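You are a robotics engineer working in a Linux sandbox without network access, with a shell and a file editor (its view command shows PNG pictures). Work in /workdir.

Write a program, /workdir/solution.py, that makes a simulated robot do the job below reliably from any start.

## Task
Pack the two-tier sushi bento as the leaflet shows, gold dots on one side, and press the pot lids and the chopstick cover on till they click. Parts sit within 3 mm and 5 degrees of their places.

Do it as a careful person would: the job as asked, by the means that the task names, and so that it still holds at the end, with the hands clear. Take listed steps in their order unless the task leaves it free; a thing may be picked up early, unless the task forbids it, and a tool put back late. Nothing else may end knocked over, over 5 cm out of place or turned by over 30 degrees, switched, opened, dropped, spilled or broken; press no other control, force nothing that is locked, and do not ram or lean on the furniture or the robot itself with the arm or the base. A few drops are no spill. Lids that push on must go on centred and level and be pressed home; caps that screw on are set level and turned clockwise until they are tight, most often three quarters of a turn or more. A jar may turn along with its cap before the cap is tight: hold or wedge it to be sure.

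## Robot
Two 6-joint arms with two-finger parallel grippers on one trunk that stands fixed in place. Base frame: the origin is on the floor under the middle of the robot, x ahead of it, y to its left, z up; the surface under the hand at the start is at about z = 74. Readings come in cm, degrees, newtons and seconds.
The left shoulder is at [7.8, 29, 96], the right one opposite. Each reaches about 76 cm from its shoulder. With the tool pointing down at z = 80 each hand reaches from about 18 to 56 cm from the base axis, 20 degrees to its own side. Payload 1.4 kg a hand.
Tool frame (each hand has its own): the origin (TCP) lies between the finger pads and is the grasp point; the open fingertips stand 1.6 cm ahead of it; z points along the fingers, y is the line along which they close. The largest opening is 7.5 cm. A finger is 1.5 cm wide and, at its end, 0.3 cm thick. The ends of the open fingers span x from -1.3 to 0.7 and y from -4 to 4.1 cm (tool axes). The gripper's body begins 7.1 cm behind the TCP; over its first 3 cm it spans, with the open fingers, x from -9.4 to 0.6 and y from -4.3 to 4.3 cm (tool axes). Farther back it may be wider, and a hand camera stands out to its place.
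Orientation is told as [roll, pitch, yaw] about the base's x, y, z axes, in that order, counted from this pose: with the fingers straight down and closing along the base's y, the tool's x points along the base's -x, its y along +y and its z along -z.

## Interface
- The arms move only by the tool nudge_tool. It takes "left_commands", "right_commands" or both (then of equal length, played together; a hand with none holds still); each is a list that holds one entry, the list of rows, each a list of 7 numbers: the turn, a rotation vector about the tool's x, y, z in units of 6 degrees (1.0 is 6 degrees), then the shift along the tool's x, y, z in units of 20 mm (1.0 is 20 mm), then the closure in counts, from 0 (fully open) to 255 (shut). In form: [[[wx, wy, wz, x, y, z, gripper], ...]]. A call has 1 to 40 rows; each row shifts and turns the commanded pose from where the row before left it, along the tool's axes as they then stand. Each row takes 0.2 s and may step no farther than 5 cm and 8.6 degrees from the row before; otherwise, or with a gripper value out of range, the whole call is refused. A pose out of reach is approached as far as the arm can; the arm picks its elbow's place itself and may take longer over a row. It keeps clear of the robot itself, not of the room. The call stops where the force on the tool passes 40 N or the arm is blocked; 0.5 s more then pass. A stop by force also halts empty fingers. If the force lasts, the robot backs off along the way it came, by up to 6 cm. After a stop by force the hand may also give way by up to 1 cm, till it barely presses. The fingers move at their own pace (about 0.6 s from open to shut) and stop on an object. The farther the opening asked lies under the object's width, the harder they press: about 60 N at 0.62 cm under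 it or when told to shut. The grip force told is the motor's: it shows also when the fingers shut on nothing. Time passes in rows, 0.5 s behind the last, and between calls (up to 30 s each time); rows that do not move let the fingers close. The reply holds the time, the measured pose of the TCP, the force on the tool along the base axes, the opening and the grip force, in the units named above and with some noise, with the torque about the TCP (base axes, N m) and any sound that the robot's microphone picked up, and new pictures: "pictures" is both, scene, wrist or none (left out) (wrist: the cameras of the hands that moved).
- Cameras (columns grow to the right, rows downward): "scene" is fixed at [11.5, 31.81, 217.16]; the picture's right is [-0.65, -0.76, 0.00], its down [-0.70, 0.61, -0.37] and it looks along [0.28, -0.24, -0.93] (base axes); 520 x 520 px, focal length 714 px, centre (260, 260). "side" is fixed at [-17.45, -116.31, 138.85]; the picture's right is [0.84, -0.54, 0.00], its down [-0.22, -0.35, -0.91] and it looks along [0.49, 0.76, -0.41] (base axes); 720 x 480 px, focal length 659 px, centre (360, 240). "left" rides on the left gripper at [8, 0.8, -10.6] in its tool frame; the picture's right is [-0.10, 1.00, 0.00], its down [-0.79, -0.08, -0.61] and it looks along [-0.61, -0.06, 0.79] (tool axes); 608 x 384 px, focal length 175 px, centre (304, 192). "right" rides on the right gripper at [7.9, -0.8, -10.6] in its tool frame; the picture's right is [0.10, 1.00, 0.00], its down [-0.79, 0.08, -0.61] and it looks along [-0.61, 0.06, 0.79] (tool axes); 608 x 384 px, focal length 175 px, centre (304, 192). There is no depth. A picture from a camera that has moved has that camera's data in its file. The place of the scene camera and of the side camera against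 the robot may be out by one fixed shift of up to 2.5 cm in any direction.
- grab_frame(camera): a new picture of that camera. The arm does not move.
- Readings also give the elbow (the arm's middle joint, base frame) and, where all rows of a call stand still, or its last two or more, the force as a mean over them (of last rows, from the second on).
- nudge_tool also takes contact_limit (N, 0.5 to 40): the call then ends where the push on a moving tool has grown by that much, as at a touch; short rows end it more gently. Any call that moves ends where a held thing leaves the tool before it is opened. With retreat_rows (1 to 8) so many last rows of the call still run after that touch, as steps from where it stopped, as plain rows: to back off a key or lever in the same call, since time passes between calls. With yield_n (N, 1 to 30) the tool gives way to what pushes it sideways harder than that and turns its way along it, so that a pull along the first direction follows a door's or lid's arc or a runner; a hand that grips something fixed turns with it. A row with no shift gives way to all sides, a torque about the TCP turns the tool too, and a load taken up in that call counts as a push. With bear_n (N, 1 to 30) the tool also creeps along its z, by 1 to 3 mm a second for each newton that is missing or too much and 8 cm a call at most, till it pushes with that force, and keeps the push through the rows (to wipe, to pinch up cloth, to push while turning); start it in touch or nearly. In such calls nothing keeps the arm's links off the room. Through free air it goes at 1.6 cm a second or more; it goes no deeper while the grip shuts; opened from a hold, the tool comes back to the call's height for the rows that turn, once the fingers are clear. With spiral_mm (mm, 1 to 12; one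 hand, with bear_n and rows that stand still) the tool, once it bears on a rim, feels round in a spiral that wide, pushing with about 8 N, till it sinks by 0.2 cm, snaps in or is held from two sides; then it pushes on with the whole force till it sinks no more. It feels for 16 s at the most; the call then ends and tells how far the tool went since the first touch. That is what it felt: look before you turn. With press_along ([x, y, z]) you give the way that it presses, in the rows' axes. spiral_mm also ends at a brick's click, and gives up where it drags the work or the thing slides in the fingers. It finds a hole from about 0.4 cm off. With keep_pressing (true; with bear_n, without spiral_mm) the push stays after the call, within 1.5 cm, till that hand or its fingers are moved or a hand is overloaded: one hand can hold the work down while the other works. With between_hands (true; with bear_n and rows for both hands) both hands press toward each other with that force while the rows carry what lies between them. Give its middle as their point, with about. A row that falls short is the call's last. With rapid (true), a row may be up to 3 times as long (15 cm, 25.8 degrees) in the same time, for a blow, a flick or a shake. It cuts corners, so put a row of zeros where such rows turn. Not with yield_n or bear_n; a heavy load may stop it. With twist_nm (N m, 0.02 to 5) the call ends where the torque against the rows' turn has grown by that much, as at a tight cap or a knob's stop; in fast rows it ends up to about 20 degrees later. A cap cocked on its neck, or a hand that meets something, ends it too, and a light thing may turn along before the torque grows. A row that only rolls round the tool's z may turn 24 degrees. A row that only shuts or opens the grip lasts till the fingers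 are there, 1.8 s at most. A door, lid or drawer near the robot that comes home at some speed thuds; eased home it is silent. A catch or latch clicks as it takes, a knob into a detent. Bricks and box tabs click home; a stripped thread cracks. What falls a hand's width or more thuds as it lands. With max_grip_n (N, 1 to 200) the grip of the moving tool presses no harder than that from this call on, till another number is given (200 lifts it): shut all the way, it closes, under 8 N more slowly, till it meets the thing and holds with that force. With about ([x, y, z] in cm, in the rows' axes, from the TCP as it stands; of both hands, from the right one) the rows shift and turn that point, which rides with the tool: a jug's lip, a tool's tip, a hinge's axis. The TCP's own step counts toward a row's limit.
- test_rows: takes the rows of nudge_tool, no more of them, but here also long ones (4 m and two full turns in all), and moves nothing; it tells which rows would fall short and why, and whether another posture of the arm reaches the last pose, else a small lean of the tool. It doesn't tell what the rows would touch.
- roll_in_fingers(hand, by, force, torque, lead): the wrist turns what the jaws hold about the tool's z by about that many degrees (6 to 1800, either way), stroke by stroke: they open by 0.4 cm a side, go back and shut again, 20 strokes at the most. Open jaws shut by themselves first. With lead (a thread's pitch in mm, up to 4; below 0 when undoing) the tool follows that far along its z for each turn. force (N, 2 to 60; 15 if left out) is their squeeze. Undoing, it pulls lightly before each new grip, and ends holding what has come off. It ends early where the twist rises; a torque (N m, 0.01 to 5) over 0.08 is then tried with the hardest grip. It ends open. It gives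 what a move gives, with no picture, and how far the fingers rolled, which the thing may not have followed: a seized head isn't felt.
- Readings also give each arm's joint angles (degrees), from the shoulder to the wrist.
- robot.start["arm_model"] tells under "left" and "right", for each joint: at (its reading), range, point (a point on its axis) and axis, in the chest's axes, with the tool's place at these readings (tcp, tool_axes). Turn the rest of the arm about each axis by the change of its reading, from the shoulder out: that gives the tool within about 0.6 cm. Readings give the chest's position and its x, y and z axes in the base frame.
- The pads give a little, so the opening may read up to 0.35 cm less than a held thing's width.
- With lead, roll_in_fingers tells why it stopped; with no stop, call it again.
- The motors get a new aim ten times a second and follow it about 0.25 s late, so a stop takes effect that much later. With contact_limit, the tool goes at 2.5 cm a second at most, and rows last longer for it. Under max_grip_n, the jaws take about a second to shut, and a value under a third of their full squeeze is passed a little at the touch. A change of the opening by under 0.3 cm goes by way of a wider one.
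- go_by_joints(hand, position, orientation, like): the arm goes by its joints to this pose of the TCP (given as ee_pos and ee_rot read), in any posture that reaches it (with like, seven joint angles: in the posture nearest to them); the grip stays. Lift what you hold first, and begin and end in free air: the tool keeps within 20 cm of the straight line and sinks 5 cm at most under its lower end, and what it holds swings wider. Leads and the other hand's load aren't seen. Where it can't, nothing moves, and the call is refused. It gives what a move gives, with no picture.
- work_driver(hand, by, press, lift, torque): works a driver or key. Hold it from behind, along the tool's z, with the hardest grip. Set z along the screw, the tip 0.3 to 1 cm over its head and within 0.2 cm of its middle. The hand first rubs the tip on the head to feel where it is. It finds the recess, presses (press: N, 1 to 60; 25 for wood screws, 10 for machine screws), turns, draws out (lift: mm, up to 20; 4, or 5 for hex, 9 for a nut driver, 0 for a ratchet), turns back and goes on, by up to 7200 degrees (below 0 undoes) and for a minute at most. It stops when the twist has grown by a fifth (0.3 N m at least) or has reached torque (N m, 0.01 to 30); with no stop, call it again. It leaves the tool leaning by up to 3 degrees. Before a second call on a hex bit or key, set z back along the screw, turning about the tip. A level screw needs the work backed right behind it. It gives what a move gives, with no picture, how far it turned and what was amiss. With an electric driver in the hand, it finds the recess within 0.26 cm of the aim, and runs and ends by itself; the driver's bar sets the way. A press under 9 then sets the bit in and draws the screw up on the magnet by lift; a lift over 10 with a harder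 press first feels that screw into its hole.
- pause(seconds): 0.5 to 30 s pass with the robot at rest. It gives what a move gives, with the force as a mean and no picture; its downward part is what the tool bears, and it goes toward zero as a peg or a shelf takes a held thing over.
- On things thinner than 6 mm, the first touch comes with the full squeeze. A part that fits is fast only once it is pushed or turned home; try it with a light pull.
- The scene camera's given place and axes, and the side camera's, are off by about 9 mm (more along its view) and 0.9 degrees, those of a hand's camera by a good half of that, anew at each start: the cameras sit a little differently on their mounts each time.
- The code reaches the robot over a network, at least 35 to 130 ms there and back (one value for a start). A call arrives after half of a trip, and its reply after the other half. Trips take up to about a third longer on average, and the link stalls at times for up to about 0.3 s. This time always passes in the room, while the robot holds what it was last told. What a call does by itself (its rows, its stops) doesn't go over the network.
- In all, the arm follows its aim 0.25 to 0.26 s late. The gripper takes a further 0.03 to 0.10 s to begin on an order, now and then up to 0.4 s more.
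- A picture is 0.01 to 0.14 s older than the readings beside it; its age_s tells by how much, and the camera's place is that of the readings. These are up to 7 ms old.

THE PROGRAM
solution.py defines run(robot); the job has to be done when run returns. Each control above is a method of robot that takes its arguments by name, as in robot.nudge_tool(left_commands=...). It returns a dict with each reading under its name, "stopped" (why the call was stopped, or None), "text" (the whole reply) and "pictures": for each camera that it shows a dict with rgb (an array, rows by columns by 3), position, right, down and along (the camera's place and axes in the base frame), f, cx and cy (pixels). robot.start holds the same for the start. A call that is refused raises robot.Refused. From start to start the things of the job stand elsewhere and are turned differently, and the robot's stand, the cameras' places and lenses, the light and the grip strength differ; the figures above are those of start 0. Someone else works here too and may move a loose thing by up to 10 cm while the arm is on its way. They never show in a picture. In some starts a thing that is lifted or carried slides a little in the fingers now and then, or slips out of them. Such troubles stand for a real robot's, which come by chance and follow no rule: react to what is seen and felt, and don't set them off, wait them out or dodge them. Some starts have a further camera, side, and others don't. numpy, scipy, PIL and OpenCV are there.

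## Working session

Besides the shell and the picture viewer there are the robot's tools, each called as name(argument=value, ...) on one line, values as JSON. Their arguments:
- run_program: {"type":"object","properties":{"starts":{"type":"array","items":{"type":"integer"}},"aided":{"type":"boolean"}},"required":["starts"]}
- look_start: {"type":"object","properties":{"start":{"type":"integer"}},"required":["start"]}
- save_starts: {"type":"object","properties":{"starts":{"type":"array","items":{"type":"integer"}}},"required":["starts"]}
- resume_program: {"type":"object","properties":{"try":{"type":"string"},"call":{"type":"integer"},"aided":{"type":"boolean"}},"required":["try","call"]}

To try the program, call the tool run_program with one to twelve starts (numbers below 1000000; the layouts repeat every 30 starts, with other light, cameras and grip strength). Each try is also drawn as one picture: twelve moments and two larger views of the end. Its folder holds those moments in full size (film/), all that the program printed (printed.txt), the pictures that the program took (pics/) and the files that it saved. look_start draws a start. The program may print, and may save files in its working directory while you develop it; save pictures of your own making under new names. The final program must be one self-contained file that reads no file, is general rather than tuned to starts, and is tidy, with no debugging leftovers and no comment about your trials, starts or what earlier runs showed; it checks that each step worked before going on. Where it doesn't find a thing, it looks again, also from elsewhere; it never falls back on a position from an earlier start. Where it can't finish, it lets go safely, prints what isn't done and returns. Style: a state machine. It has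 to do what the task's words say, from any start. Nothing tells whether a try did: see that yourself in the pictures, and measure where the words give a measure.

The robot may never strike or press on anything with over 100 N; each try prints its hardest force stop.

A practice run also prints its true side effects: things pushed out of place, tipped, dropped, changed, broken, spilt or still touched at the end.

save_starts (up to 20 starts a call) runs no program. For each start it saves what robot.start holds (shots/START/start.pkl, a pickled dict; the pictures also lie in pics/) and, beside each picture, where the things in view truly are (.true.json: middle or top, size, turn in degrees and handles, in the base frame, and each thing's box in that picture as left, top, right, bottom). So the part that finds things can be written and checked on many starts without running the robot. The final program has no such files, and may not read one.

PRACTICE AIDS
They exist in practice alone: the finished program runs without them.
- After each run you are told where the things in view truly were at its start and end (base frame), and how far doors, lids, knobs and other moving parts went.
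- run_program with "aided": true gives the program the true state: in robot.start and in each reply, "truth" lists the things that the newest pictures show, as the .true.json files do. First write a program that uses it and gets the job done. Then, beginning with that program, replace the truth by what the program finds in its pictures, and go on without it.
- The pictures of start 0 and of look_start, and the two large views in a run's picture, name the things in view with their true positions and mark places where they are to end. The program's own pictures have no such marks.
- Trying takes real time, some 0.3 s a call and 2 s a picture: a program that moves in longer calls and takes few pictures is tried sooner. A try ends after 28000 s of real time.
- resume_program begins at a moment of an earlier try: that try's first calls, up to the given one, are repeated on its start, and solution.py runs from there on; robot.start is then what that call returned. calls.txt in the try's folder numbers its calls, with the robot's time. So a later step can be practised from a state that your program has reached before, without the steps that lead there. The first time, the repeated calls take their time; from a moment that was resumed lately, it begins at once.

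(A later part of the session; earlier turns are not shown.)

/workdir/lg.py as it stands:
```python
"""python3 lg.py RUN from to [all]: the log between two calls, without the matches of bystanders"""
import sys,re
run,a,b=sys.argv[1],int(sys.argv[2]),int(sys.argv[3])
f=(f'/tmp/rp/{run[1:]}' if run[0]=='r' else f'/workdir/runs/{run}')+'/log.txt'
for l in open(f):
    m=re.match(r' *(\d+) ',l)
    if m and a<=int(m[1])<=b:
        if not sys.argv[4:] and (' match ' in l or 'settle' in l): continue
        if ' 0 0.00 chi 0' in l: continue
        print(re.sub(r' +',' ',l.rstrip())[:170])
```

```bash
cd /workdir && python lg.py 029_start16 1345 1474 | head -120
```

```text
1345 snap 266 ['rice paper roll', 'red tier'] [True, True]
1345 TRUTH rice paper roll [0.52 0. 0.03] yaw 0.2 lean 0.3/1 rel [ 0.24 -0.03 -0.07]
1345 TRUTH red tier [0.29 0.04 0.1 ] yaw 0.2 lean 0.1/0
1345 align 0.35: 0.04 0.32 0.2
1346 descend 0.08 aside 0.07 held 0.08 0.17 [0.1, -0.1, 0.3]
1347 descend -0.16 aside 0.02 held 0.10 0.34 [1.1, -0.1, 2.3]
1348 descend -0.19 aside 0.05 held 0.17 0.73 [1.0, 0.2, 1.1]
1349 descend -0.24 aside 0.06 held 0.22 1.08 [-0.7, 1.1, 3.2]
1350 descend -0.29 aside 0.08 held 0.30 1.43 [-1.9, -0.7, 4.3]
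1352 snap 267 ['rice paper roll', 'red tier'] [True, True]
1352 TRUTH rice paper roll [ 0.47 0.02 -0.02] yaw 0.3 lean 0.3/0 rel [ 0.19 -0.01 -0.12]
1352 TRUTH red tier [0.28 0.04 0.1 ] yaw 0.2 lean 0.1/0
1352 seated? [ 0.01 0.14 -0.13 0.27 0.1 0.12]
1352 shove 0.06 0.3
1352 STATE RELEASE 20 rice paper roll real 1856
1355 rise [0.15 0.01 1.19]
1356 rise [-0.06 -0.01 1.92]
1357 STATE CHECK 20 rice paper roll real 1860
1357 route 0.3 0 0
1358 swing right 11 [ 12.37 46.98 44.36 74.05 -0.74 -10.52] lead [ 0.38 -0.16 0.03]
1359 snap 268 ['red tier', 'rice paper roll'] [True, True]
1359 TRUTH red tier [ 0.36 -0.14 0.1 ] yaw 0.2 lean 0.2/0 rel [-0.04 -0.06 0.09]
1359 TRUTH rice paper roll [ 0.4 -0.08 0.01] yaw 1.8 lean 2.3/0
1359 CHECK rice paper roll [ 0.03 0.02 -0.1 -2.18 0.26 1.54]
1359 flat [0.06 0.03] 0.06 1.2
1359 TRUTH rice paper roll [ 0.38 -0.09 0.09] yaw 1.2 lean 0.7/0 rel [ 0.01 0.04 -0.01]
1359 TRUTH red tier [ 0.37 -0.13 0.1 ] yaw 0.2 lean 0.2/0
1359 STATE CHOOSE 20 rice paper roll real 1863
1359 STATE LOCATE 20 rice ball real 1863
1359 route 0.3 0 0
1360 swing right 33 [-85.67 -20.65 105.15 84.79 0.02 0.66] lead [ 0.25 0.02 -0.11]
1360 route 0.3 0 0
1361 swing left 28 [-36.39 66.41 23.03 89.2 -2.77 1.39] lead [-0.04 -0.32 -0.26]
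1362 snap 269 ['rice ball'] [True]
1362 TRUTH rice ball [ 0.18 -2.78 0.41] yaw -174.3 lean 6.3/8
1362 STATE PLAN 20 rice ball real 1871
1362 move rice ball right 0.5 red tier [ 0.16 -0. 2.38 23.37 -0. 177.54]
1362 STATE APPROACH 20 rice ball real 1871
1362 route 0.3 0 0
1363 swing left 28 [ 1.11 -24.69 64.55 80.75 -1.11 -0.36] lead [ 0.09 -0.2 0.09]
1363 route 0.3 0 4
1365 swing right 42 [ 45.09 55.05 48.14 67.54 -10.65 -39.31] lead [ 0.13 -0.03 -0.24]
1366 ends 0 0.2 0.83 1.32 1.06/1.28
1366 snap 270 ['rice ball'] [True]
1366 TRUTH rice ball [ 0.21 -2.83 0.45] yaw -174.6 lean 5.9/8
1368 descend 3.08 aside 0.23 held 0.20 -0.04 [0.8, 1.7, 1.4]
1369 descend 2.94 aside 0.15 held 0.29 0.09 [-1.1, -0.4, -0.2]
1370 ends 0 0.2 0.86 1.30 1.11/1.18
1370 snap 271 ['rice ball'] [True]
1370 TRUTH rice ball [ 0.23 -2.81 0.45] yaw -174.6 lean 5.6/8
1372 descend 2.02 aside 0.05 held 0.27 -0.09 [-0.3, -0.4, 0.2]
1373 descend 1.78 aside 0.11 held 0.11 0.35 [-1.2, -0.9, 2.0]
1374 descend 1.69 aside 0.00 held 0.11 0.86 [-1.7, -0.5, 2.0]
1375 descend 1.63 aside 0.08 held 0.12 1.40 [-0.3, -2.8, 4.4]
1376 TROUBLE the fingers met something on their way to the rice ball
1376 STATE RECOVER 20 rice ball real 1890
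1377 route 0.3 0 4
1379 swing right 42 [-85.78 -20.8 105.22 85.17 -0.06 0.77] lead [ 0.33 -0.17 -0.12]
1379 route 0.3 0 0
1380 swing left 23 [-85.37 -20.34 104.75 85.08 -0.08 0.65] lead [ 0.18 0.06 -0.2 ]
1381 STATE CHOOSE 20 rice ball real 1900
1381 STATE LOCATE 20 rice ball real 1900
1381 route 0.3 0 0
1382 swing left 25 [-36.79 67.89 19.89 90.95 -2.77 1.49] lead [ 0.02 0.02 -0.31]
1383 snap 272 ['rice ball'] [True]
1383 TRUTH rice ball [ 0.15 -2.88 0.44] yaw -174.4 lean 5.6/7
1383 STATE PLAN 20 rice ball real 1905
1383 move rice ball right 3.5 red tier [ 0.16 -0. 2.38 23.37 -0. 177.54]
1383 STATE APPROACH 20 rice ball real 1905
1383 route 0.3 0 0
1384 swing left 28 [ 1.71 -24.47 64.56 80.83 -1.84 -0.62] lead [ 0.01 -0.28 0.21]
1384 route 0.3 0 4
1386 swing right 42 [ 45.14 54.7 49.17 66.51 -10.22 -39.49] lead [ 0.33 -0.16 -0.04]
1387 ends 0 0.2 0.78 1.25 1.04/1.23
1387 snap 273 ['rice ball'] [True]
1387 TRUTH rice ball [ 0.2 -2.87 0.44] yaw -174.3 lean 5.5/7
1389 descend 3.11 aside 0.14 held 0.14 0.38 [0.0, -0.2, 0.4]
1390 descend 2.61 aside 0.04 held 0.11 0.18 [0.2, 0.0, -0.4]
1391 ends 0 0.2 0.70 1.17 0.94/1.06
1391 snap 274 ['rice ball'] [True]
1391 TRUTH rice ball [ 0.21 -2.88 0.45] yaw -174.2 lean 5.4/7
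1392 descend 2.04 aside 0.09 held 0.05 0.04 [0.3, -0.1, -0.2]
1393 descend 1.71 aside 0.11 held 0.14 0.32 [0.5, 0.7, 0.8]
1394 descend 1.65 aside 0.08 held 0.21 0.85 [-2.2, -0.7, 3.2]
1395 descend 1.61 aside 0.12 held 0.32 1.41 [0.2, 0.0, 5.2]
1396 TROUBLE the fingers met something on their way to the rice ball
1396 STATE RECOVER 20 rice ball real 1925
1397 route 0.3 0 4
1399 swing right 42 [-86.17 -21. 105.14 85.26 0.2 1.05] lead [ 0.4 -0.18 -0.21]
1399 route 0.3 0 0
1400 swing left 23 [-85.04 -20.67 104.9 85.28 -0.26 0.23] lead [ 0.11 -0.1 -0.23]
1401 STATE CHOOSE 20 rice ball real 1937
1401 STATE LOCATE 20 rice ball real 1937
1401 route 0.3 0 0
1402 swing left 25 [-36.73 67.27 21.24 90.23 -2.67 1.33] lead [ 0.14 -0.04 -0.25]
1403 snap 275 ['rice ball'] [True]
1403 TRUTH rice ball [ 0.22 -2.84 0.44] yaw -174.3 lean 5.4/7
1403 STATE PLAN 20 rice ball real 1942
1403 move rice ball right 3.5 red tier [ -0.33 -0.89 2.4 5.12 -3.08 117.3 ]
1403 STATE APPROACH 20 rice ball real 1942
1403 route 0.3 0 0
1404 swing left 28 [ 0.7 -25.04 64.74 80.7 -0.84 -0.2 ] lead [ 0.23 -0.08 0.05]
1404 route 0.3 0 4
1406 swing right 42 [ 41.95 60.38 38.34 83.49 -5.3 -99.72] lead [ 0.36 -0.19 -0.23]
1407 snap 276 ['rice ball'] [True]
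1407 TRUTH rice ball [ 0.25 -2.79 0.42] yaw -174.5 lean 5.5/7
1411 descend 2.80 aside 0.08 held 0.06 -0.03 [0.3, 0.9, 0.0]
1412 snap 277 ['rice ball'] [True]
1412 TRUTH rice ball [ 0.27 -2.76 0.42] yaw -174.8 lean 5.6/7
1415 descend 2.00 aside 0.16 held 0.16 -0.05 [-1.0, -1.1, 0.6]
1416 descend 1.44 aside 0.07 held 0.12 -0.02 [0.3, -0.9, -0.3]
1417 descend 0.88 aside 0.07 held 0.08 0.03 [-0.1, 0.6, 1.0]
1418 descend 0.30 aside 0.02 held 0.02 0.03 [0.1, 0.2, -0.3]
1419 descend 0.02 aside 0.08 held 0.09 0.03 [0.4, 1.0, 0.8]
1419 STATE GRASP 20 rice ball real 1963
1420 snap 278 ['rice ball'] [True]
1420 TRUTH rice ball [ 0.28 -2.73 0.41] yaw -175.2 lean 5.6/7
1428 width 0.0 4.65 16.2 [ 0. 0.27 -0.36 -0.87 0.05 -0.28]
1428 TROUBLE the fingers missed the rice ball
1428 STATE RECOVER 20 rice ball real 1972Exception ignored on flushing sys.stdout:
BrokenPipeError: [Errno 32] Broken pipe
```

```bash
cd /workdir && cat m/e_arm.py; cat sv.py; cat ld.py; cat q8.py
```

```text
# ------------------------------------------------------------------------------------- the arms

# Joint angles at which an arm is out of the overhead camera's view, and out of the other arm's way.
ASIDE = np.array([-85, -20, 105, 85, 0, 0])
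REST = {'right': ASIDE, 'left': np.array([0, -25, 65, 80, 0, 0])}


class Trouble(Exception):
    """Something did not go as planned."""


def camera_pose(picture):
    pose = shift(*picture['position'])
    pose[:3, :3] = Rotation.from_matrix(np.array([picture[axis] for axis in ('right', 'down', 'along')]).T).as_matrix()
    return pose


def miss(pose, goal):
    """How far a pose is from a goal: sideways, upward and in degrees."""
    offset = pose[:3, 3] - goal[:3, 3]
    return norm(offset[:2]), offset[2], norm(step_of(inverse(goal) @ pose)[3:]) / DEG


class Arm:
    """One arm with its hand and camera. Poses are true ones, as far as the model knows them; aim is
    the commanded pose, which the soft joints trail: by sag in free air, and by their friction."""

    def __init__(self, robot, model, side):
        self.robot, self.side = robot, side
        self.foot = (6.0, 30.0 if side == 'left' else -30.0)
        self.tool = Tool(model, self.foot)
        self.take(robot.start)
        self.aim, self.opening = self.tool.reading, WIDEST
        mount = inverse(self.aim) @ camera_pose(robot.start['pictures'][side])
        self.camera = Node(model, self.tool, mount, spread(0.3, 0.6, 0.5, 0.5))
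        self.gain, self.held, self.clicks = None, None, 0
        self.sag, self.friction = np.zeros(6), np.zeros(6)

    def take(self, reply):
        pose = shift(*reply[self.side + '_ee_pos'])
        pose[:3, :3] = Rotation.from_euler('xyz', reply[self.side + '_ee_rot'], degrees=True).as_matrix()
        self.tool.read(pose @ DOWN)
        self.reply, self.width = reply, reply[self.side + '_width']

    def pose(self):
        return self.tool.world()

    def bearing(self, point):
        return math.degrees(math.atan2(point[1] - self.foot[1], point[0] - self.foot[0]))

    def play(self, aims, hold=1, **options):
        """Commands these poses in turn, and holds the last for some rows. Tells why it stopped, if it did."""
        way, closure = [self.aim], float(np.clip(255 * (1 - self.opening / WIDEST), 0, 255))
        for aim in aims:
            step = step_of(inverse(way[-1]) @ aim)
            count = math.ceil(max(norm(step[:3]) / 4.5, norm(step[3:]) / (8 * DEG), 1))
            way += [way[-1] @ pose_of(step * (k + 1) / count) for k in range(count)]
        way += [way[-1]] * hold
        for change in np.diff(backward(self.foot, np.array(way)), axis=0):
            self.friction = np.clip(self.friction + change, -JOINT_FRICTION, JOINT_FRICTION)
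        steps = [step_of(inverse(a) @ b) for a, b in zip(way, way[1:])]
        rows = [[*map(float, step[3:] / (6 * DEG)), *map(float, step[:3] / 2), closure] for step in steps]
        for first in range(0, len(rows), 40):
            self.take(self.robot.nudge_tool(**{self.side + '_commands': [rows[first:first + 40]]}, **options))
            self.clicks += sum(str(self.reply.get('heard')).count(sound) for sound in ('snap', 'click'))
            stopped = self.reply['stopped'] or next((key for key in self.reply if 'out of reach' in key), None)
            self.aim = self.tool.reading if stopped else way[min(first + 40, len(rows))]
            if stopped:
                return stopped
        return None

    def move(self, aims, hold=1, **options):
        stopped = self.play(aims, hold, **options)
        if stopped:
            raise Trouble(f'the {self.side} arm stopped: {stopped}')

    def is_free(self):
        """Notes that the hand touches nothing, so that its sag is known."""
        self.sag = backward(self.foot, self.aim) - self.tool.angles - self.friction

    def held_off(self):
        """How far the tool is held off the pose that it would take in free air: sideways and upward."""
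        return miss(self.tool.reading, forward(self.foot, backward(self.foot, self.aim) - self.sag - self.friction)[0])[:2]

    def ease(self):
        """Takes the aim back, so that the arm no longer pushes."""
        step = step_of(inverse(self.aim) @ forward(self.foot, np.clip(self.tool.angles + self.sag, JOINT_LOW, JOINT_HIGH))[0])
        count = math.ceil(norm(step[:3]) + 1)
        self.move([self.aim @ pose_of(step * (k + 1) / count) for k in range(count)])
        self.friction = np.zeros(6)

    def swing(self, waypoints):
        """Goes through free air by way of these joint angles."""
        aims = [self.aim]
        for q in waypoints:
            start = backward(self.foot, aims[-1])
            poses = [forward(self.foot, between)[0] for between in np.linspace(start, q, 7)]
            steps = np.array([step_of(inverse(a) @ b) for a, b in zip(poses, poses[1:])])
            count = math.ceil(6 * max(norm(steps[:, :3]).max() / 3, norm(steps[:, 3:]).max() / (7 * DEG)) + 1e-6)
            aims += [forward(self.foot, between)[0] for between in [*np.linspace(start, q, count + 1)[1:], q]]
        self.move(aims[1:], 2)
        log('  swing', self.side, len(aims), self.tool.angles, 'lead', self.aim[:3, 3] - self.tool.reading[:3, 3])  #D
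        aside, above, _ = miss(self.tool.reading, self.aim)
        load = 1.0 if self.held and self.held.kind.large else 0.0
        if aside > 2 + load or not -2.2 - load < above < 2 or any('leant on' in key for key in self.reply):
            self.ease()
            if norm(miss(self.tool.reading, self.aim)[:2]) > 2:
                self.aim = self.tool.reading
            raise Trouble(f'the {self.side} hand is held back')
        self.is_free()

    def line(self, pose, pace):
        """The aims that take the tool straight to a pose, with the aim as far ahead as it is now;
        joints that turn back first have their friction taken up."""
        end = self.tool.reading_for(pose) @ inverse(self.tool.reading) @ self.aim
        step = step_of(inverse(self.aim) @ end)
        if norm(step[3:]) > 25 * DEG:
            raise Trouble(f'the {self.side} hand would have to turn close to things')
        count = math.ceil(max(norm(step[:3]) / pace, norm(step[3:]) / (4 * DEG)) + 1e-6)
        angles = backward(self.foot, np.array([self.aim @ pose_of(step * (k + 1) / count) for k in range(count)]))
        change = angles[-1] - backward(self.foot, self.aim)
        angles += (np.abs(change) > 0.25) * (JOINT_FRICTION * np.sign(change) - self.friction)
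        return [forward(self.foot, q)[0] for q in np.clip(angles, JOINT_LOW, JOINT_HIGH)]

    def slide(self, pose, pace=1.0):
        self.move(self.line(pose, pace))

    def settle(self, pose, sideways=0.05, upward=0.1):
        """Corrects the aim till the tool is at the pose, as near as friction allows. Tells whether its way was free."""
        for _ in range(7):
            aside, above, turned = miss(self.pose(), pose)
            log('    settle', step_of(inverse(pose) @ self.pose()) * [1, 1, 1, 57, 57, 57], self.aim[:3, 3] - self.tool.reading[:3, 3])  #D
            if aside < sideways and abs(above) < upward and turned < 8 * sideways:
                break
            self.slide(pose)
            if norm(self.held_off()) > 1.2:
                log('    settle held back', self.aim[:3, 3] - self.tool.reading[:3, 3])  #D
                self.ease()
                return False
        return True

    def rise(self, height):
        """Goes straight up by this much."""
        start = self.pose()
        for goal in (0.8, height, height):
            if miss(self.pose(), start)[1] < goal - 0.4:
                self.slide(shift(z=goal) @ start, 0.5)
                log('    rise', (self.pose() - start)[:3, 3])  #D

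    def descend(self, pose, height, stride=0.6):
        """Goes down over a pose till it is that high above it, or meets something. Tells whether it got there."""
        above, forces = miss(self.pose(), pose)[1], [self.reply[self.side + '_force'][2]]
        for _ in range(8 + 2 * abs(int((above - height) / stride))):
            if above < height + 0.15:
                return True
            goal = max(above - stride, height)
            self.slide(shift(z=goal) @ pose, 0.4)
            before, above, (aside, held) = above, miss(self.pose(), pose)[1], self.held_off()
            forces.append(self.reply[self.side + '_force'][2])
            log('    descend %.2f aside %.2f held %.2f %.2f' % (above, miss(self.pose(), pose)[0], aside, held), self.reply[self.side + '_force'])  #D
            if max(aside, held) > 1.4 or (before - above < stride / 2 and held > 0.7 and forces[-1] > np.median(forces[:-1]) + 2.5):
                break
            if above < goal + 0.05 and math.hypot(aside, held) < 0.4:
                self.is_free()
        self.ease()
        return False

    def loaded(self, pose, point, force):
        """The aim at which the tool, reading this pose, pushes with a force at one of its points."""
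        angles = backward(self.foot, pose)
        torques = forward(self.foot, angles)[1].T @ np.r_[force, np.cross(place(pose, point[None])[0], force)]
        return forward(self.foot, angles + self.sag + torques / JOINT_STIFFNESS)[0]

    def push(self, point, force, travel):
        """Pushes straight down at a point of the tool, harder and harder, till something clicks, the force
        is reached or the tool has gone that far; then eases off."""
        clicks, start = self.clicks, self.pose()
        for load in np.arange(4, force + 1, 3):
            aim = self.loaded(self.tool.reading, point, -load * UP)
            self.move([self.aim @ pose_of(step_of(inverse(self.aim) @ aim) / 2), aim])
            log('    push', load, (self.pose() - start)[:3, 3], self.reply[self.side + '_force'], self.reply[self.side + '_moment'], self.clicks)  #D
            if self.clicks > clicks or miss(self.pose(), start)[1] < -travel or miss(self.pose(), start)[0] > 0.8:
                break
        self.ease()

    def stroke(self, pose, force):
        """Draws the fingertips to a pose, as they press on something."""
        start, end = self.tool.reading, self.tool.reading_for(pose)
        step, way = step_of(inverse(start) @ end), (end - start)[:3, 3]
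        self.move([self.loaded(start @ pose_of(step * share), FINGERTIP * UP, force * (0.25 * way / norm(way) * (share > 0) - UP))
                   for share in np.linspace(0, 1, 2 + int(norm(way) / 0.4))])

    def open(self, opening):
        self.opening = min(opening, WIDEST)
        self.move([], 3)

    def shut(self, squeeze):
        self.opening = 0.0
        self.move([], 6, max_grip_n=squeeze)

    def picture(self):
        self.move([], 1, pictures='wrist')
        return self.reply['pictures'][self.side]

    def view(self, picture):
        view = View(picture, self.gain, self.camera.world())
        hide_gripper(view, inverse(self.camera.pose), self.width)
        return view
import sys,cv2,numpy as np
from util import grid
run=sys.argv[1]; ims=[cv2.imread((f'/tmp/rp/{run[1:]}' if run[0]=='r' else f'/workdir/runs/{run}')+f'/s{int(n):03d}.jpg')[...,::-1] for n in sys.argv[2:]]
grid("a",ims,1 if len(ims)<2 else 2 if len(ims)<7 else 3,1 if len(ims)<2 else .7 if len(ims)<7 else .5)
"""load(run, checkpoint) -> job, with the present code"""
import sys,pickle,glob
src=''.join(open(f).read() for f in sorted(glob.glob('/workdir/m/*.py')))+open('/workdir/dev.py').read()
exec(compile(src,'all','exec'))
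def log(*a):
    if VERB[0]: print(*a)
VERB=[False]
def snap(*a): pass
DEV['robot']=None
def ld(run,call,state='*'):
    f=sorted(glob.glob(f'/workdir/runs/{run}/k{call:04d}_{state}.pkl'))[0]
    job,name,c=Loader(open(f,'rb')).load(); return job
import sys,pickle,re,numpy as np
np.set_printoptions(suppress=True,precision=2,linewidth=200)
run=sys.argv[1]; name=sys.argv[2]; side=sys.argv[3]; a,b=int(sys.argv[4]),int(sys.argv[5])
L=pickle.load(open(f'runs/{run}/replies.pkl','rb'))
for n,args,o in L:
    if a<=o['call']<=b:
        t=o.get('truth'); t=(t['things'] if isinstance(t,dict) else t) or []
        p=np.array(o.get(side+'_ee_pos',[0,0,0])); c=[x for x in t if x['name']==name]
        c=min(c,key=lambda x:np.linalg.norm(np.array(x['centre'])-p)) if c else None
        print(o['call'],p,o.get(side+'_ee_rot'),o.get(side+'_force'),c and (c['centre'],c['yaw'],c['tilt']))
```

```bash
cd /workdir && python sv.py 029_start16 269 270 271 276
```

```text
(no output)
```

View /workdir/v/a.png

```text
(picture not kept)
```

```bash
cd /workdir && cat m/f_sight.py
```

```text
# ------------------------------------------------------------------------- keeping track by sight

def rest_spread(kind):
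    """How well the pose of a part is known that was found lying about; food may lie on a mat or on its edge."""
    if kind in (*MAKI.values(), ROLL, BALL):
        return spread(0.5, 0.3, 8, 8)
    if kind in (DIVIDER, CHOPSTICK):
        return spread(0.5, 0.1, 1.5, 4) * [1, 1, 1, 3 if kind is DIVIDER else 1, 1, 1]
    return spread(0.5, 0.03, 0.2, 4)


def rest_height(kind):
    return TABLE + {DIVIDER: 0.4, CHOPSTICK: 1.2}.get(kind, 0.3 if kind in (*MAKI.values(), ROLL, BALL) else 0.0)


def measure(model, view, camera, part, members=None):
    """Fits the outlines of a part, or of some that move with it, and tells how surprising the result is."""
    relative, _, prior = model.relation(part, camera)
    doubt = math.sqrt(np.trace(prior[:3, :3]) / 2)
    blur = doubt * view.focal / norm(relative[:3, 3])
    starts, view.pose, pose = [np.zeros(6)], camera.world(), part.world()
    if blur > 4 and lean_of(pose) < 25:
        turned = min(3 * math.sqrt(prior[5, 5]) / DEG, part.kind.period / 2)
        yaws = yaw_of(pose) + np.linspace(-turned, turned, 1 + 2 * int(turned * part.kind.radius / 40))
        rivals = [other for other in model.parts if other.kind is part.kind and other is not part]
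        reach = min([3 * doubt] + [norm(other.world()[:2, 3] - pose[:2, 3]) / 2 for other in rivals])
        hit = search([view], part.kind, pose[2, 3], pose[:2, 3] - reach, pose[:2, 3] + reach,
                     yaws if len(yaws) > 1 else [yaw_of(pose)])[0]
        if hit.score > 0.25:
            found = upright(hit.x, hit.y, pose[2, 3], hit.yaw) @ turn('z', -yaw_of(pose)) @ shift(*-pose[:3, 3]) @ pose
            starts.append(step_of(inverse(pose) @ found))
    fits = [model.fit(view, camera, part, members or [part], start, (9, 6, 4, 3, 2) if blur > 2 else (5, 3, 2))
            for start in starts]
    fit = max(fits, key=lambda fit: fit.share * math.sqrt(fit.seen))
    surprise = fit.step @ np.linalg.solve(prior, fit.step)
    log('    match', part, fit.seen, '%.2f' % fit.share, 'chi %.0f' % surprise, 'blur %.1f' % blur, fit.step * [1, 1, 1, 57, 57, 57])  #D
    return fit, surprise


def match(model, view, camera, part, least=0.5, most=25, members=None):
    """Corrects the model by a part's outlines in a view, if at least this share of them is found, with at
    most this surprise. Tells whether that is so, or gives None if too little of them is in sight."""
    fit, surprise = measure(model, view, camera, part, members)
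    if fit.seen < 15:
        return None
    if fit.share < least or surprise > most:
        return False
    model.absorb(part, camera, fit)
    read_mark(model, view, camera, part)
    return True


def follow(model, view, camera, part, sizes=(0.4, 1.5, 4.0), least=0.6):
    """Finds a part again that has been pushed, with all that rides on it, or has slid in the fingers."""
    held, members = isinstance(part.parent, Tool), part.family()
    top = max(members, key=lambda each: (each.kind.large, each.world()[2, 3])) if part.kind.large else part
    for size in sizes:
        covariance = model.covariance.copy()
        lean = min(10 * size, 15) if held or not part.kind.large else 2 if part.parent else 0
        model.loosen(part, spread(size, size if held else 0.3 if lean else 0, lean, 25 * size / part.kind.radius))
        if match(model, view, camera, top, least + 0.03 * size, members=members):
            return True
        model.covariance = covariance
    return False


def track(model, view, camera, part):
    """Like match, but allows that the part, or the stack that it belongs to, has moved."""
    result = match(model, view, camera, part)
    if result is False and part.base() is not part and follow(model, view, camera, part.base()):
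        result = match(model, view, camera, part)
    return follow(model, view, camera, part) if result is False else result


def track_held(model, view, camera, part):
    """Like track, for a part in the camera's own hand: the same sight again tells nothing new."""
    covariance = model.covariance.copy()
    model.loosen(part, spread(0.03, 0.1, 1.0, 0.6))
    fit, surprise = measure(model, view, camera, part)
    relative = inverse(camera.world()) @ part.world()
    before, after = (place(pose, part.kind.body.corners) for pose in (relative, relative @ pose_of(fit.step)))
    moved = np.median(norm(view.pixels(after) - view.pixels(before)))
    found = fit.seen >= 15 and fit.share > 0.5 and surprise < 25
    if found and moved > 0.5:
        model.absorb(part, camera, fit)
    else:
        model.covariance = covariance
    if found:
        read_mark(model, view, camera, part)
        return True
    return None if fit.seen < 15 else follow(model, view, camera, part, (0.4, 1.5))


def notice(model, view, camera, part):
    """Uses a part that happens to be in sight, but only where its outlines are plain."""
    fit, surprise = measure(model, view, camera, part)
    if fit.seen >= 15 and fit.share > 0.75:
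        if surprise < 10:
            model.absorb(part, camera, fit)
            read_mark(model, view, camera, part)
        else:
            follow(model, view, camera, part, (0.4,), 0.75)


def read_mark(model, view, camera, part):
    """Gathers evidence on which way round a part lies, and turns it in the model if need be."""
    view.pose = camera.world()
    if part.kind.mark:
        part.facing += mark_shown(model, view, part, 0) - mark_shown(model, view, part, 180)
    elif part.kind is CHOPSTICK:
        part.facing += read_ends(model, view, camera, part)
    if part.facing < 0:
        part.spin(180)
        part.facing *= -1


def mark_shown(model, view, part, angle):
    """From 1 if the mark shows where the part, so turned, would have it, to -1 if it does not; 0 if that is not in sight."""
    mark, pose = part.kind.mark, part.world() @ turn('z', angle)
    points = place(pose, mark.points)
    sight, pixels = view.pose[:3, 3] - points.mean(0), view.project(points)[None]
    sharp = sight @ pose[:3, :3] @ mark.facing / norm(sight) ** 2 * view.focal > 3
    if sharp and sample(view.clear, pixels).min() > 0.99 and model.visible(part, view.pose[:3, 3], points).all():
        return np.clip(sample(view.shows(mark.colours), pixels).mean() * 3 - 1, -1, 1)
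    return 0.0


def read_ends(model, view, camera, part):
    """Finds the ends of a chopstick from its width along its line. Tells how sure it is that the tip
    is where the model has it: from 1 to -1."""
    along, across, shifts = np.arange(-130, 131) / 10, np.arange(-17, 18) / 20, np.arange(-35, 36) / 10
    points = place(part.world(), np.stack(np.broadcast_arrays(along[:, None], across, 0.45), -1))
    pixels = view.project(points)
    seen = (sample(view.clear, pixels).min(1) > 0.99) & model.visible(part, view.pose[:3, 3], points[:, 17] + 0.15 * UP)
    seen &= norm(pixels[:, -1] - pixels[:, 0]) > 10
    light = np.exp(cv2.blur(sample(view.yellowness(), pixels), (1, 3)))
    ground = np.where(across < 0, light[:, :5].mean(1, keepdims=True), light[:, -5:].mean(1, keepdims=True))
    peak = light[:, 14:21].max(1, keepdims=True)
    ridge = (peak > 1.12 * ground).all(1)
    seen &= ridge | (peak < 1.12 * ground).all(1)
    body = ridge & seen & (np.abs(along) < 6)
    if body.sum() < 20:
        return 0.0
    width = ridge * np.clip((light - ground) / np.maximum(peak - ground, 1), 0, 1)[:, 5:-5].sum(1)
    shapes = np.interp(np.array([1, -1])[:, None, None] * (along - shifts[:, None]), (-8.5, 5.6, 8.5), (1, 1, 0.5), 0, 0)
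    costs = np.minimum(np.abs(width / np.median(width[body]) - shapes), 0.5) @ seen / 10
    sense, best = np.unravel_index(costs.argmin(), costs.shape)
    log('    ends', sense, shifts[best], '%.2f %.2f %.2f/%.2f' % (*costs.min(1), costs[:, np.abs(shifts - shifts[best]) > 0.55].min(), seen.sum() / 110))  #D
    if costs[:, np.abs(shifts - shifts[best]) > 0.55].min() < costs.min() + 0.15 or costs.min() > seen.sum() / 110:
        return 0.0
    if abs(shifts[best]) > 0.25:
        model.loosen(part, np.r_[2 * abs(shifts[best]), np.zeros(5)])
        model.absorb(part, camera, Fit(np.r_[shifts[best], np.zeros(5)], np.diag([25.0, 0, 0, 0, 0, 0]), 0, 0))
    return np.clip((costs[1].min() - costs[0].min()) * 3, -1, 1)
```

```bash
cd /workdir && for r in "25 1555 1618" "29 1700 1827" "21 1940 2059" "11 1565 1620"; do set -- $r; echo "== $1"; python lg.py 029_start$1 $2 $3 | grep -E "snap|TRUTH rice ball|TROUBLE|found|move" | cut -c1-110 | head -34; done
```

```text
== 25
1559 snap 342 ['red tier', 'rice paper roll'] [True, True]
1561 snap 343 ['rice ball'] [True]
1561 TRUTH rice ball [56.46 -3.67 0.38] yaw 174.2 lean 10.6/0
1565 move rice ball left 11.2 None [ 0.43 -0. 2.22 69.97 -0. 164.84]
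1567 snap 344 ['rice ball'] [None]
1567 TRUTH rice ball [56.46 -3.66 0.38] yaw 174.2 lean 10.6/0
1567 TROUBLE the rice ball is not where it was
1571 snap 345 ['rice ball'] [True]
1571 TRUTH rice ball [56.81 -4.36 1.07] yaw 172.5 lean 11.9/0
1573 move rice ball left 16.7 None [ 0.34 0. 2.29 0. 34.82 0. ]
1575 snap 346 ['rice ball'] [False]
1575 TRUTH rice ball [56.9 -4.27 1.08] yaw 172.5 lean 11.9/0
1575 TROUBLE the rice ball is not where it was
1581 snap 347 ['rice ball'] [None]
1581 TRUTH rice ball [56.55 -4.65 1.11] yaw 172.4 lean 12.0/0
1585 snap 348 ['rice ball'] [True]
1585 TRUTH rice ball [56.97 -4.72 1.16] yaw 172.1 lean 11.8/0
1587 move rice ball left 18.8 None [ 0.43 -0. 2.22 69.97 -0. 164.84]
1589 snap 349 ['rice ball'] [None]
1589 TRUTH rice ball [56.96 -4.71 1.16] yaw 172.1 lean 11.8/0
1589 TROUBLE the rice ball is not where it was
1595 snap 350 ['rice ball'] [None]
1595 TRUTH rice ball [56.92 -4.75 1.14] yaw 172.1 lean 11.8/0
1599 snap 351 ['rice ball'] [True]
1599 TRUTH rice ball [57.3 -4.76 1.17] yaw 171.8 lean 12.3/0
1601 move rice ball left 19.8 None [ 0.34 0. 2.29 0. 34.82 0. ]
1603 snap 352 ['rice ball'] [False]
1603 TRUTH rice ball [57.33 -4.79 1.17] yaw 171.7 lean 12.4/0
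1603 TROUBLE the rice ball is not where it was
1609 snap 353 ['rice ball'] [None]
1609 TRUTH rice ball [57.32 -4.8 1.16] yaw 171.7 lean 12.3/0
1613 snap 354 ['rice ball'] [True]
1613 TRUTH rice ball [57.4 -4.74 1.18] yaw 171.9 lean 12.0/0
1615 move rice ball left 21.9 None [ 0.43 -0. 2.22 69.97 -0. 164.84]
== 29
1707 snap 324 ['rice paper roll', 'red tier'] [True, True]
1714 snap 325 ['red tier', 'rice paper roll'] [True, True]
1716 snap 326 ['rice ball'] [True]
1716 TRUTH rice ball [ 0.46 -2.49 -0.08] yaw -175.3 lean 6.9/0
1716 move rice ball right 0.5 red tier [ 0.16 -0. 2.38 23.37 -0. 177.54]
1718 snap 327 ['rice ball'] [True]
1718 TRUTH rice ball [ 0.42 -2.55 0.01] yaw -174.8 lean 6.8/0
1721 snap 328 ['rice ball'] [True]
1721 TRUTH rice ball [ 0.37 -2.58 0.05] yaw -174.9 lean 7.0/0
1726 TROUBLE the fingers met something on their way to the rice ball
1735 snap 329 ['rice ball'] [True]
1735 TRUTH rice ball [ 0.36 -2.66 0.08] yaw -174.8 lean 7.2/0
1735 move rice ball right 3.6 red tier [ 0.16 -0. 2.38 23.37 -0. 177.54]
1737 snap 330 ['rice ball'] [True]
1737 TRUTH rice ball [ 0.33 -2.66 0.12] yaw -174.8 lean 7.2/0
1741 snap 331 ['rice ball'] [True]
1741 TRUTH rice ball [ 0.33 -2.68 0.13] yaw -175.0 lean 6.9/0
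1746 TROUBLE the fingers met something on their way to the rice ball
1755 snap 332 ['rice ball'] [True]
1755 TRUTH rice ball [ 0.14 -2.9 0.15] yaw -175.0 lean 6.8/0
1759 move rice ball right 3.8 None [ 0.39 -0. 2.26 61.25 -0. 168.27]
1763 snap 333 ['rice ball'] [True]
1763 TRUTH rice ball [ 0.13 -2.87 0.15] yaw -175.1 lean 6.7/0
1767 snap 334 ['rice ball'] [True]
1767 TRUTH rice ball [ 0.12 -2.86 0.14] yaw -175.2 lean 6.6/0
1774 TROUBLE the fingers met something on their way to the rice ball
1783 snap 335 ['rice ball'] [True]
1783 TRUTH rice ball [-0.23 -3.12 0.13] yaw -174.3 lean 6.5/0
1787 move rice ball right 3.9 None [ 0.42 -0.7 2.38 -15.35 -9.22 -116.61]
1791 snap 336 ['rice ball'] [True]
1791 TRUTH rice ball [-0.09 -3.06 0.09] yaw -174.6 lean 6.4/0
1793 snap 337 ['rice ball'] [False]
1793 TRUTH rice ball [-0.09 -3.06 0.09] yaw -174.6 lean 6.4/0
1793 TROUBLE the rice ball is not where it was
== 21
1943 snap 404 ['rice paper roll', 'red tier'] [True, True]
1950 snap 405 ['red tier', 'rice paper roll'] [True, True]
1952 snap 406 ['rice ball'] [True]
1952 TRUTH rice ball [ 2.24 -1.52 0.27] yaw -177.5 lean 6.0/9
1952 move rice ball right 0.2 red tier [ 0.05 -0. 2.4 7.81 -0. 178.9 ]
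1954 snap 407 ['rice ball'] [True]
1954 TRUTH rice ball [ 2.25 -1.52 0.28] yaw -177.5 lean 6.0/9
1958 snap 408 ['rice ball'] [True]
1958 TRUTH rice ball [ 2.26 -1.52 0.28] yaw -177.6 lean 6.0/9
1963 TROUBLE the fingers met something on their way to the rice ball
1970 snap 409 ['rice ball'] [True]
1970 TRUTH rice ball [ 2.28 -1.59 0.28] yaw -177.6 lean 5.9/9
1970 move rice ball right 1.1 red tier [ -0.16 0. 2.38 -23.37 0. 177.54]
1972 snap 410 ['rice ball'] [True]
1972 TRUTH rice ball [ 2.26 -1.59 0.28] yaw -177.6 lean 5.8/9
1975 snap 411 ['rice ball'] [True]
1975 TRUTH rice ball [ 2.25 -1.6 0.28] yaw -177.7 lean 5.7/9
1979 TROUBLE the fingers met something on their way to the rice ball
1986 snap 412 ['rice ball'] [True]
1986 TRUTH rice ball [ 2.33 -1.42 0.28] yaw -177.7 lean 5.6/8
1986 move rice ball right 1.8 red tier [ 0.25 -0. 2.34 38.76 -0. 174.83]
1988 snap 413 ['rice ball'] [True]
1988 TRUTH rice ball [ 2.35 -1.45 0.27] yaw -177.7 lean 5.7/8
1992 snap 414 ['rice ball'] [True]
1992 TRUTH rice ball [ 2.36 -1.48 0.27] yaw -177.7 lean 5.7/8
1996 TROUBLE the fingers met something on their way to the rice ball
2003 snap 415 ['rice ball'] [True]
2003 TRUTH rice ball [ 2.2 -1.7 0.26] yaw -176.9 lean 5.7/9
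2003 move rice ball right 2.0 red tier [ -0.28 -0.98 2.38 15.35 -9.22 116.61]
2005 snap 416 ['rice ball'] [True]
2005 TRUTH rice ball [ 2.21 -1.62 0.26] yaw -177.1 lean 5.9/9
2008 snap 417 ['rice ball'] [True]
2008 TRUTH rice ball [ 2.23 -1.6 0.27] yaw -177.3 lean 5.9/9
2014 snap 418 ['rice ball'] [True]
== 11
1568 snap 292 ['rice paper roll', 'red tier'] [True, True]
1576 snap 293 ['red tier', 'rice paper roll'] [True, True]
1578 TROUBLE the rice ball is not where it was
1581 found rice ball [ 0.72 74.74 -28.34 227.97]
1585 snap 294 ['rice ball'] [False]
1585 TRUTH rice ball [ 47.14 -38.04 -0.1 ] yaw 178.0 lean 0.0/11
1587 snap 295 ['rice ball'] [False]
1587 TRUTH rice ball [ 47.14 -38.04 -0.1 ] yaw 178.0 lean 0.0/11
1587 TROUBLE the rice ball is not where it was
1594 snap 296 [] []
1596 snap 297 [] []
1598 snap 298 [] []
1600 snap 299 [] []
1602 snap 300 [] []
1604 snap 301 [] []
1606 snap 302 [] []
1609 snap 303 [] []
1611 snap 304 [] []
1613 snap 305 [] []
1613 found rice ball [ 0.82 27.44 9.72 52.61]
1615 snap 306 ['rice ball'] [True]
1615 TRUTH rice ball [-0.12 -0.06 -0.16] yaw -0.7 lean 9.3/11
1615 move rice ball right 1.1 red tier [-0.05 0. 2.4 0. -4.97 0. ]
1619 snap 307 ['rice ball'] [True]
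1619 TRUTH rice ball [ 0.02 -0.1 -0.08] yaw -0.6 lean 9.4/11
```

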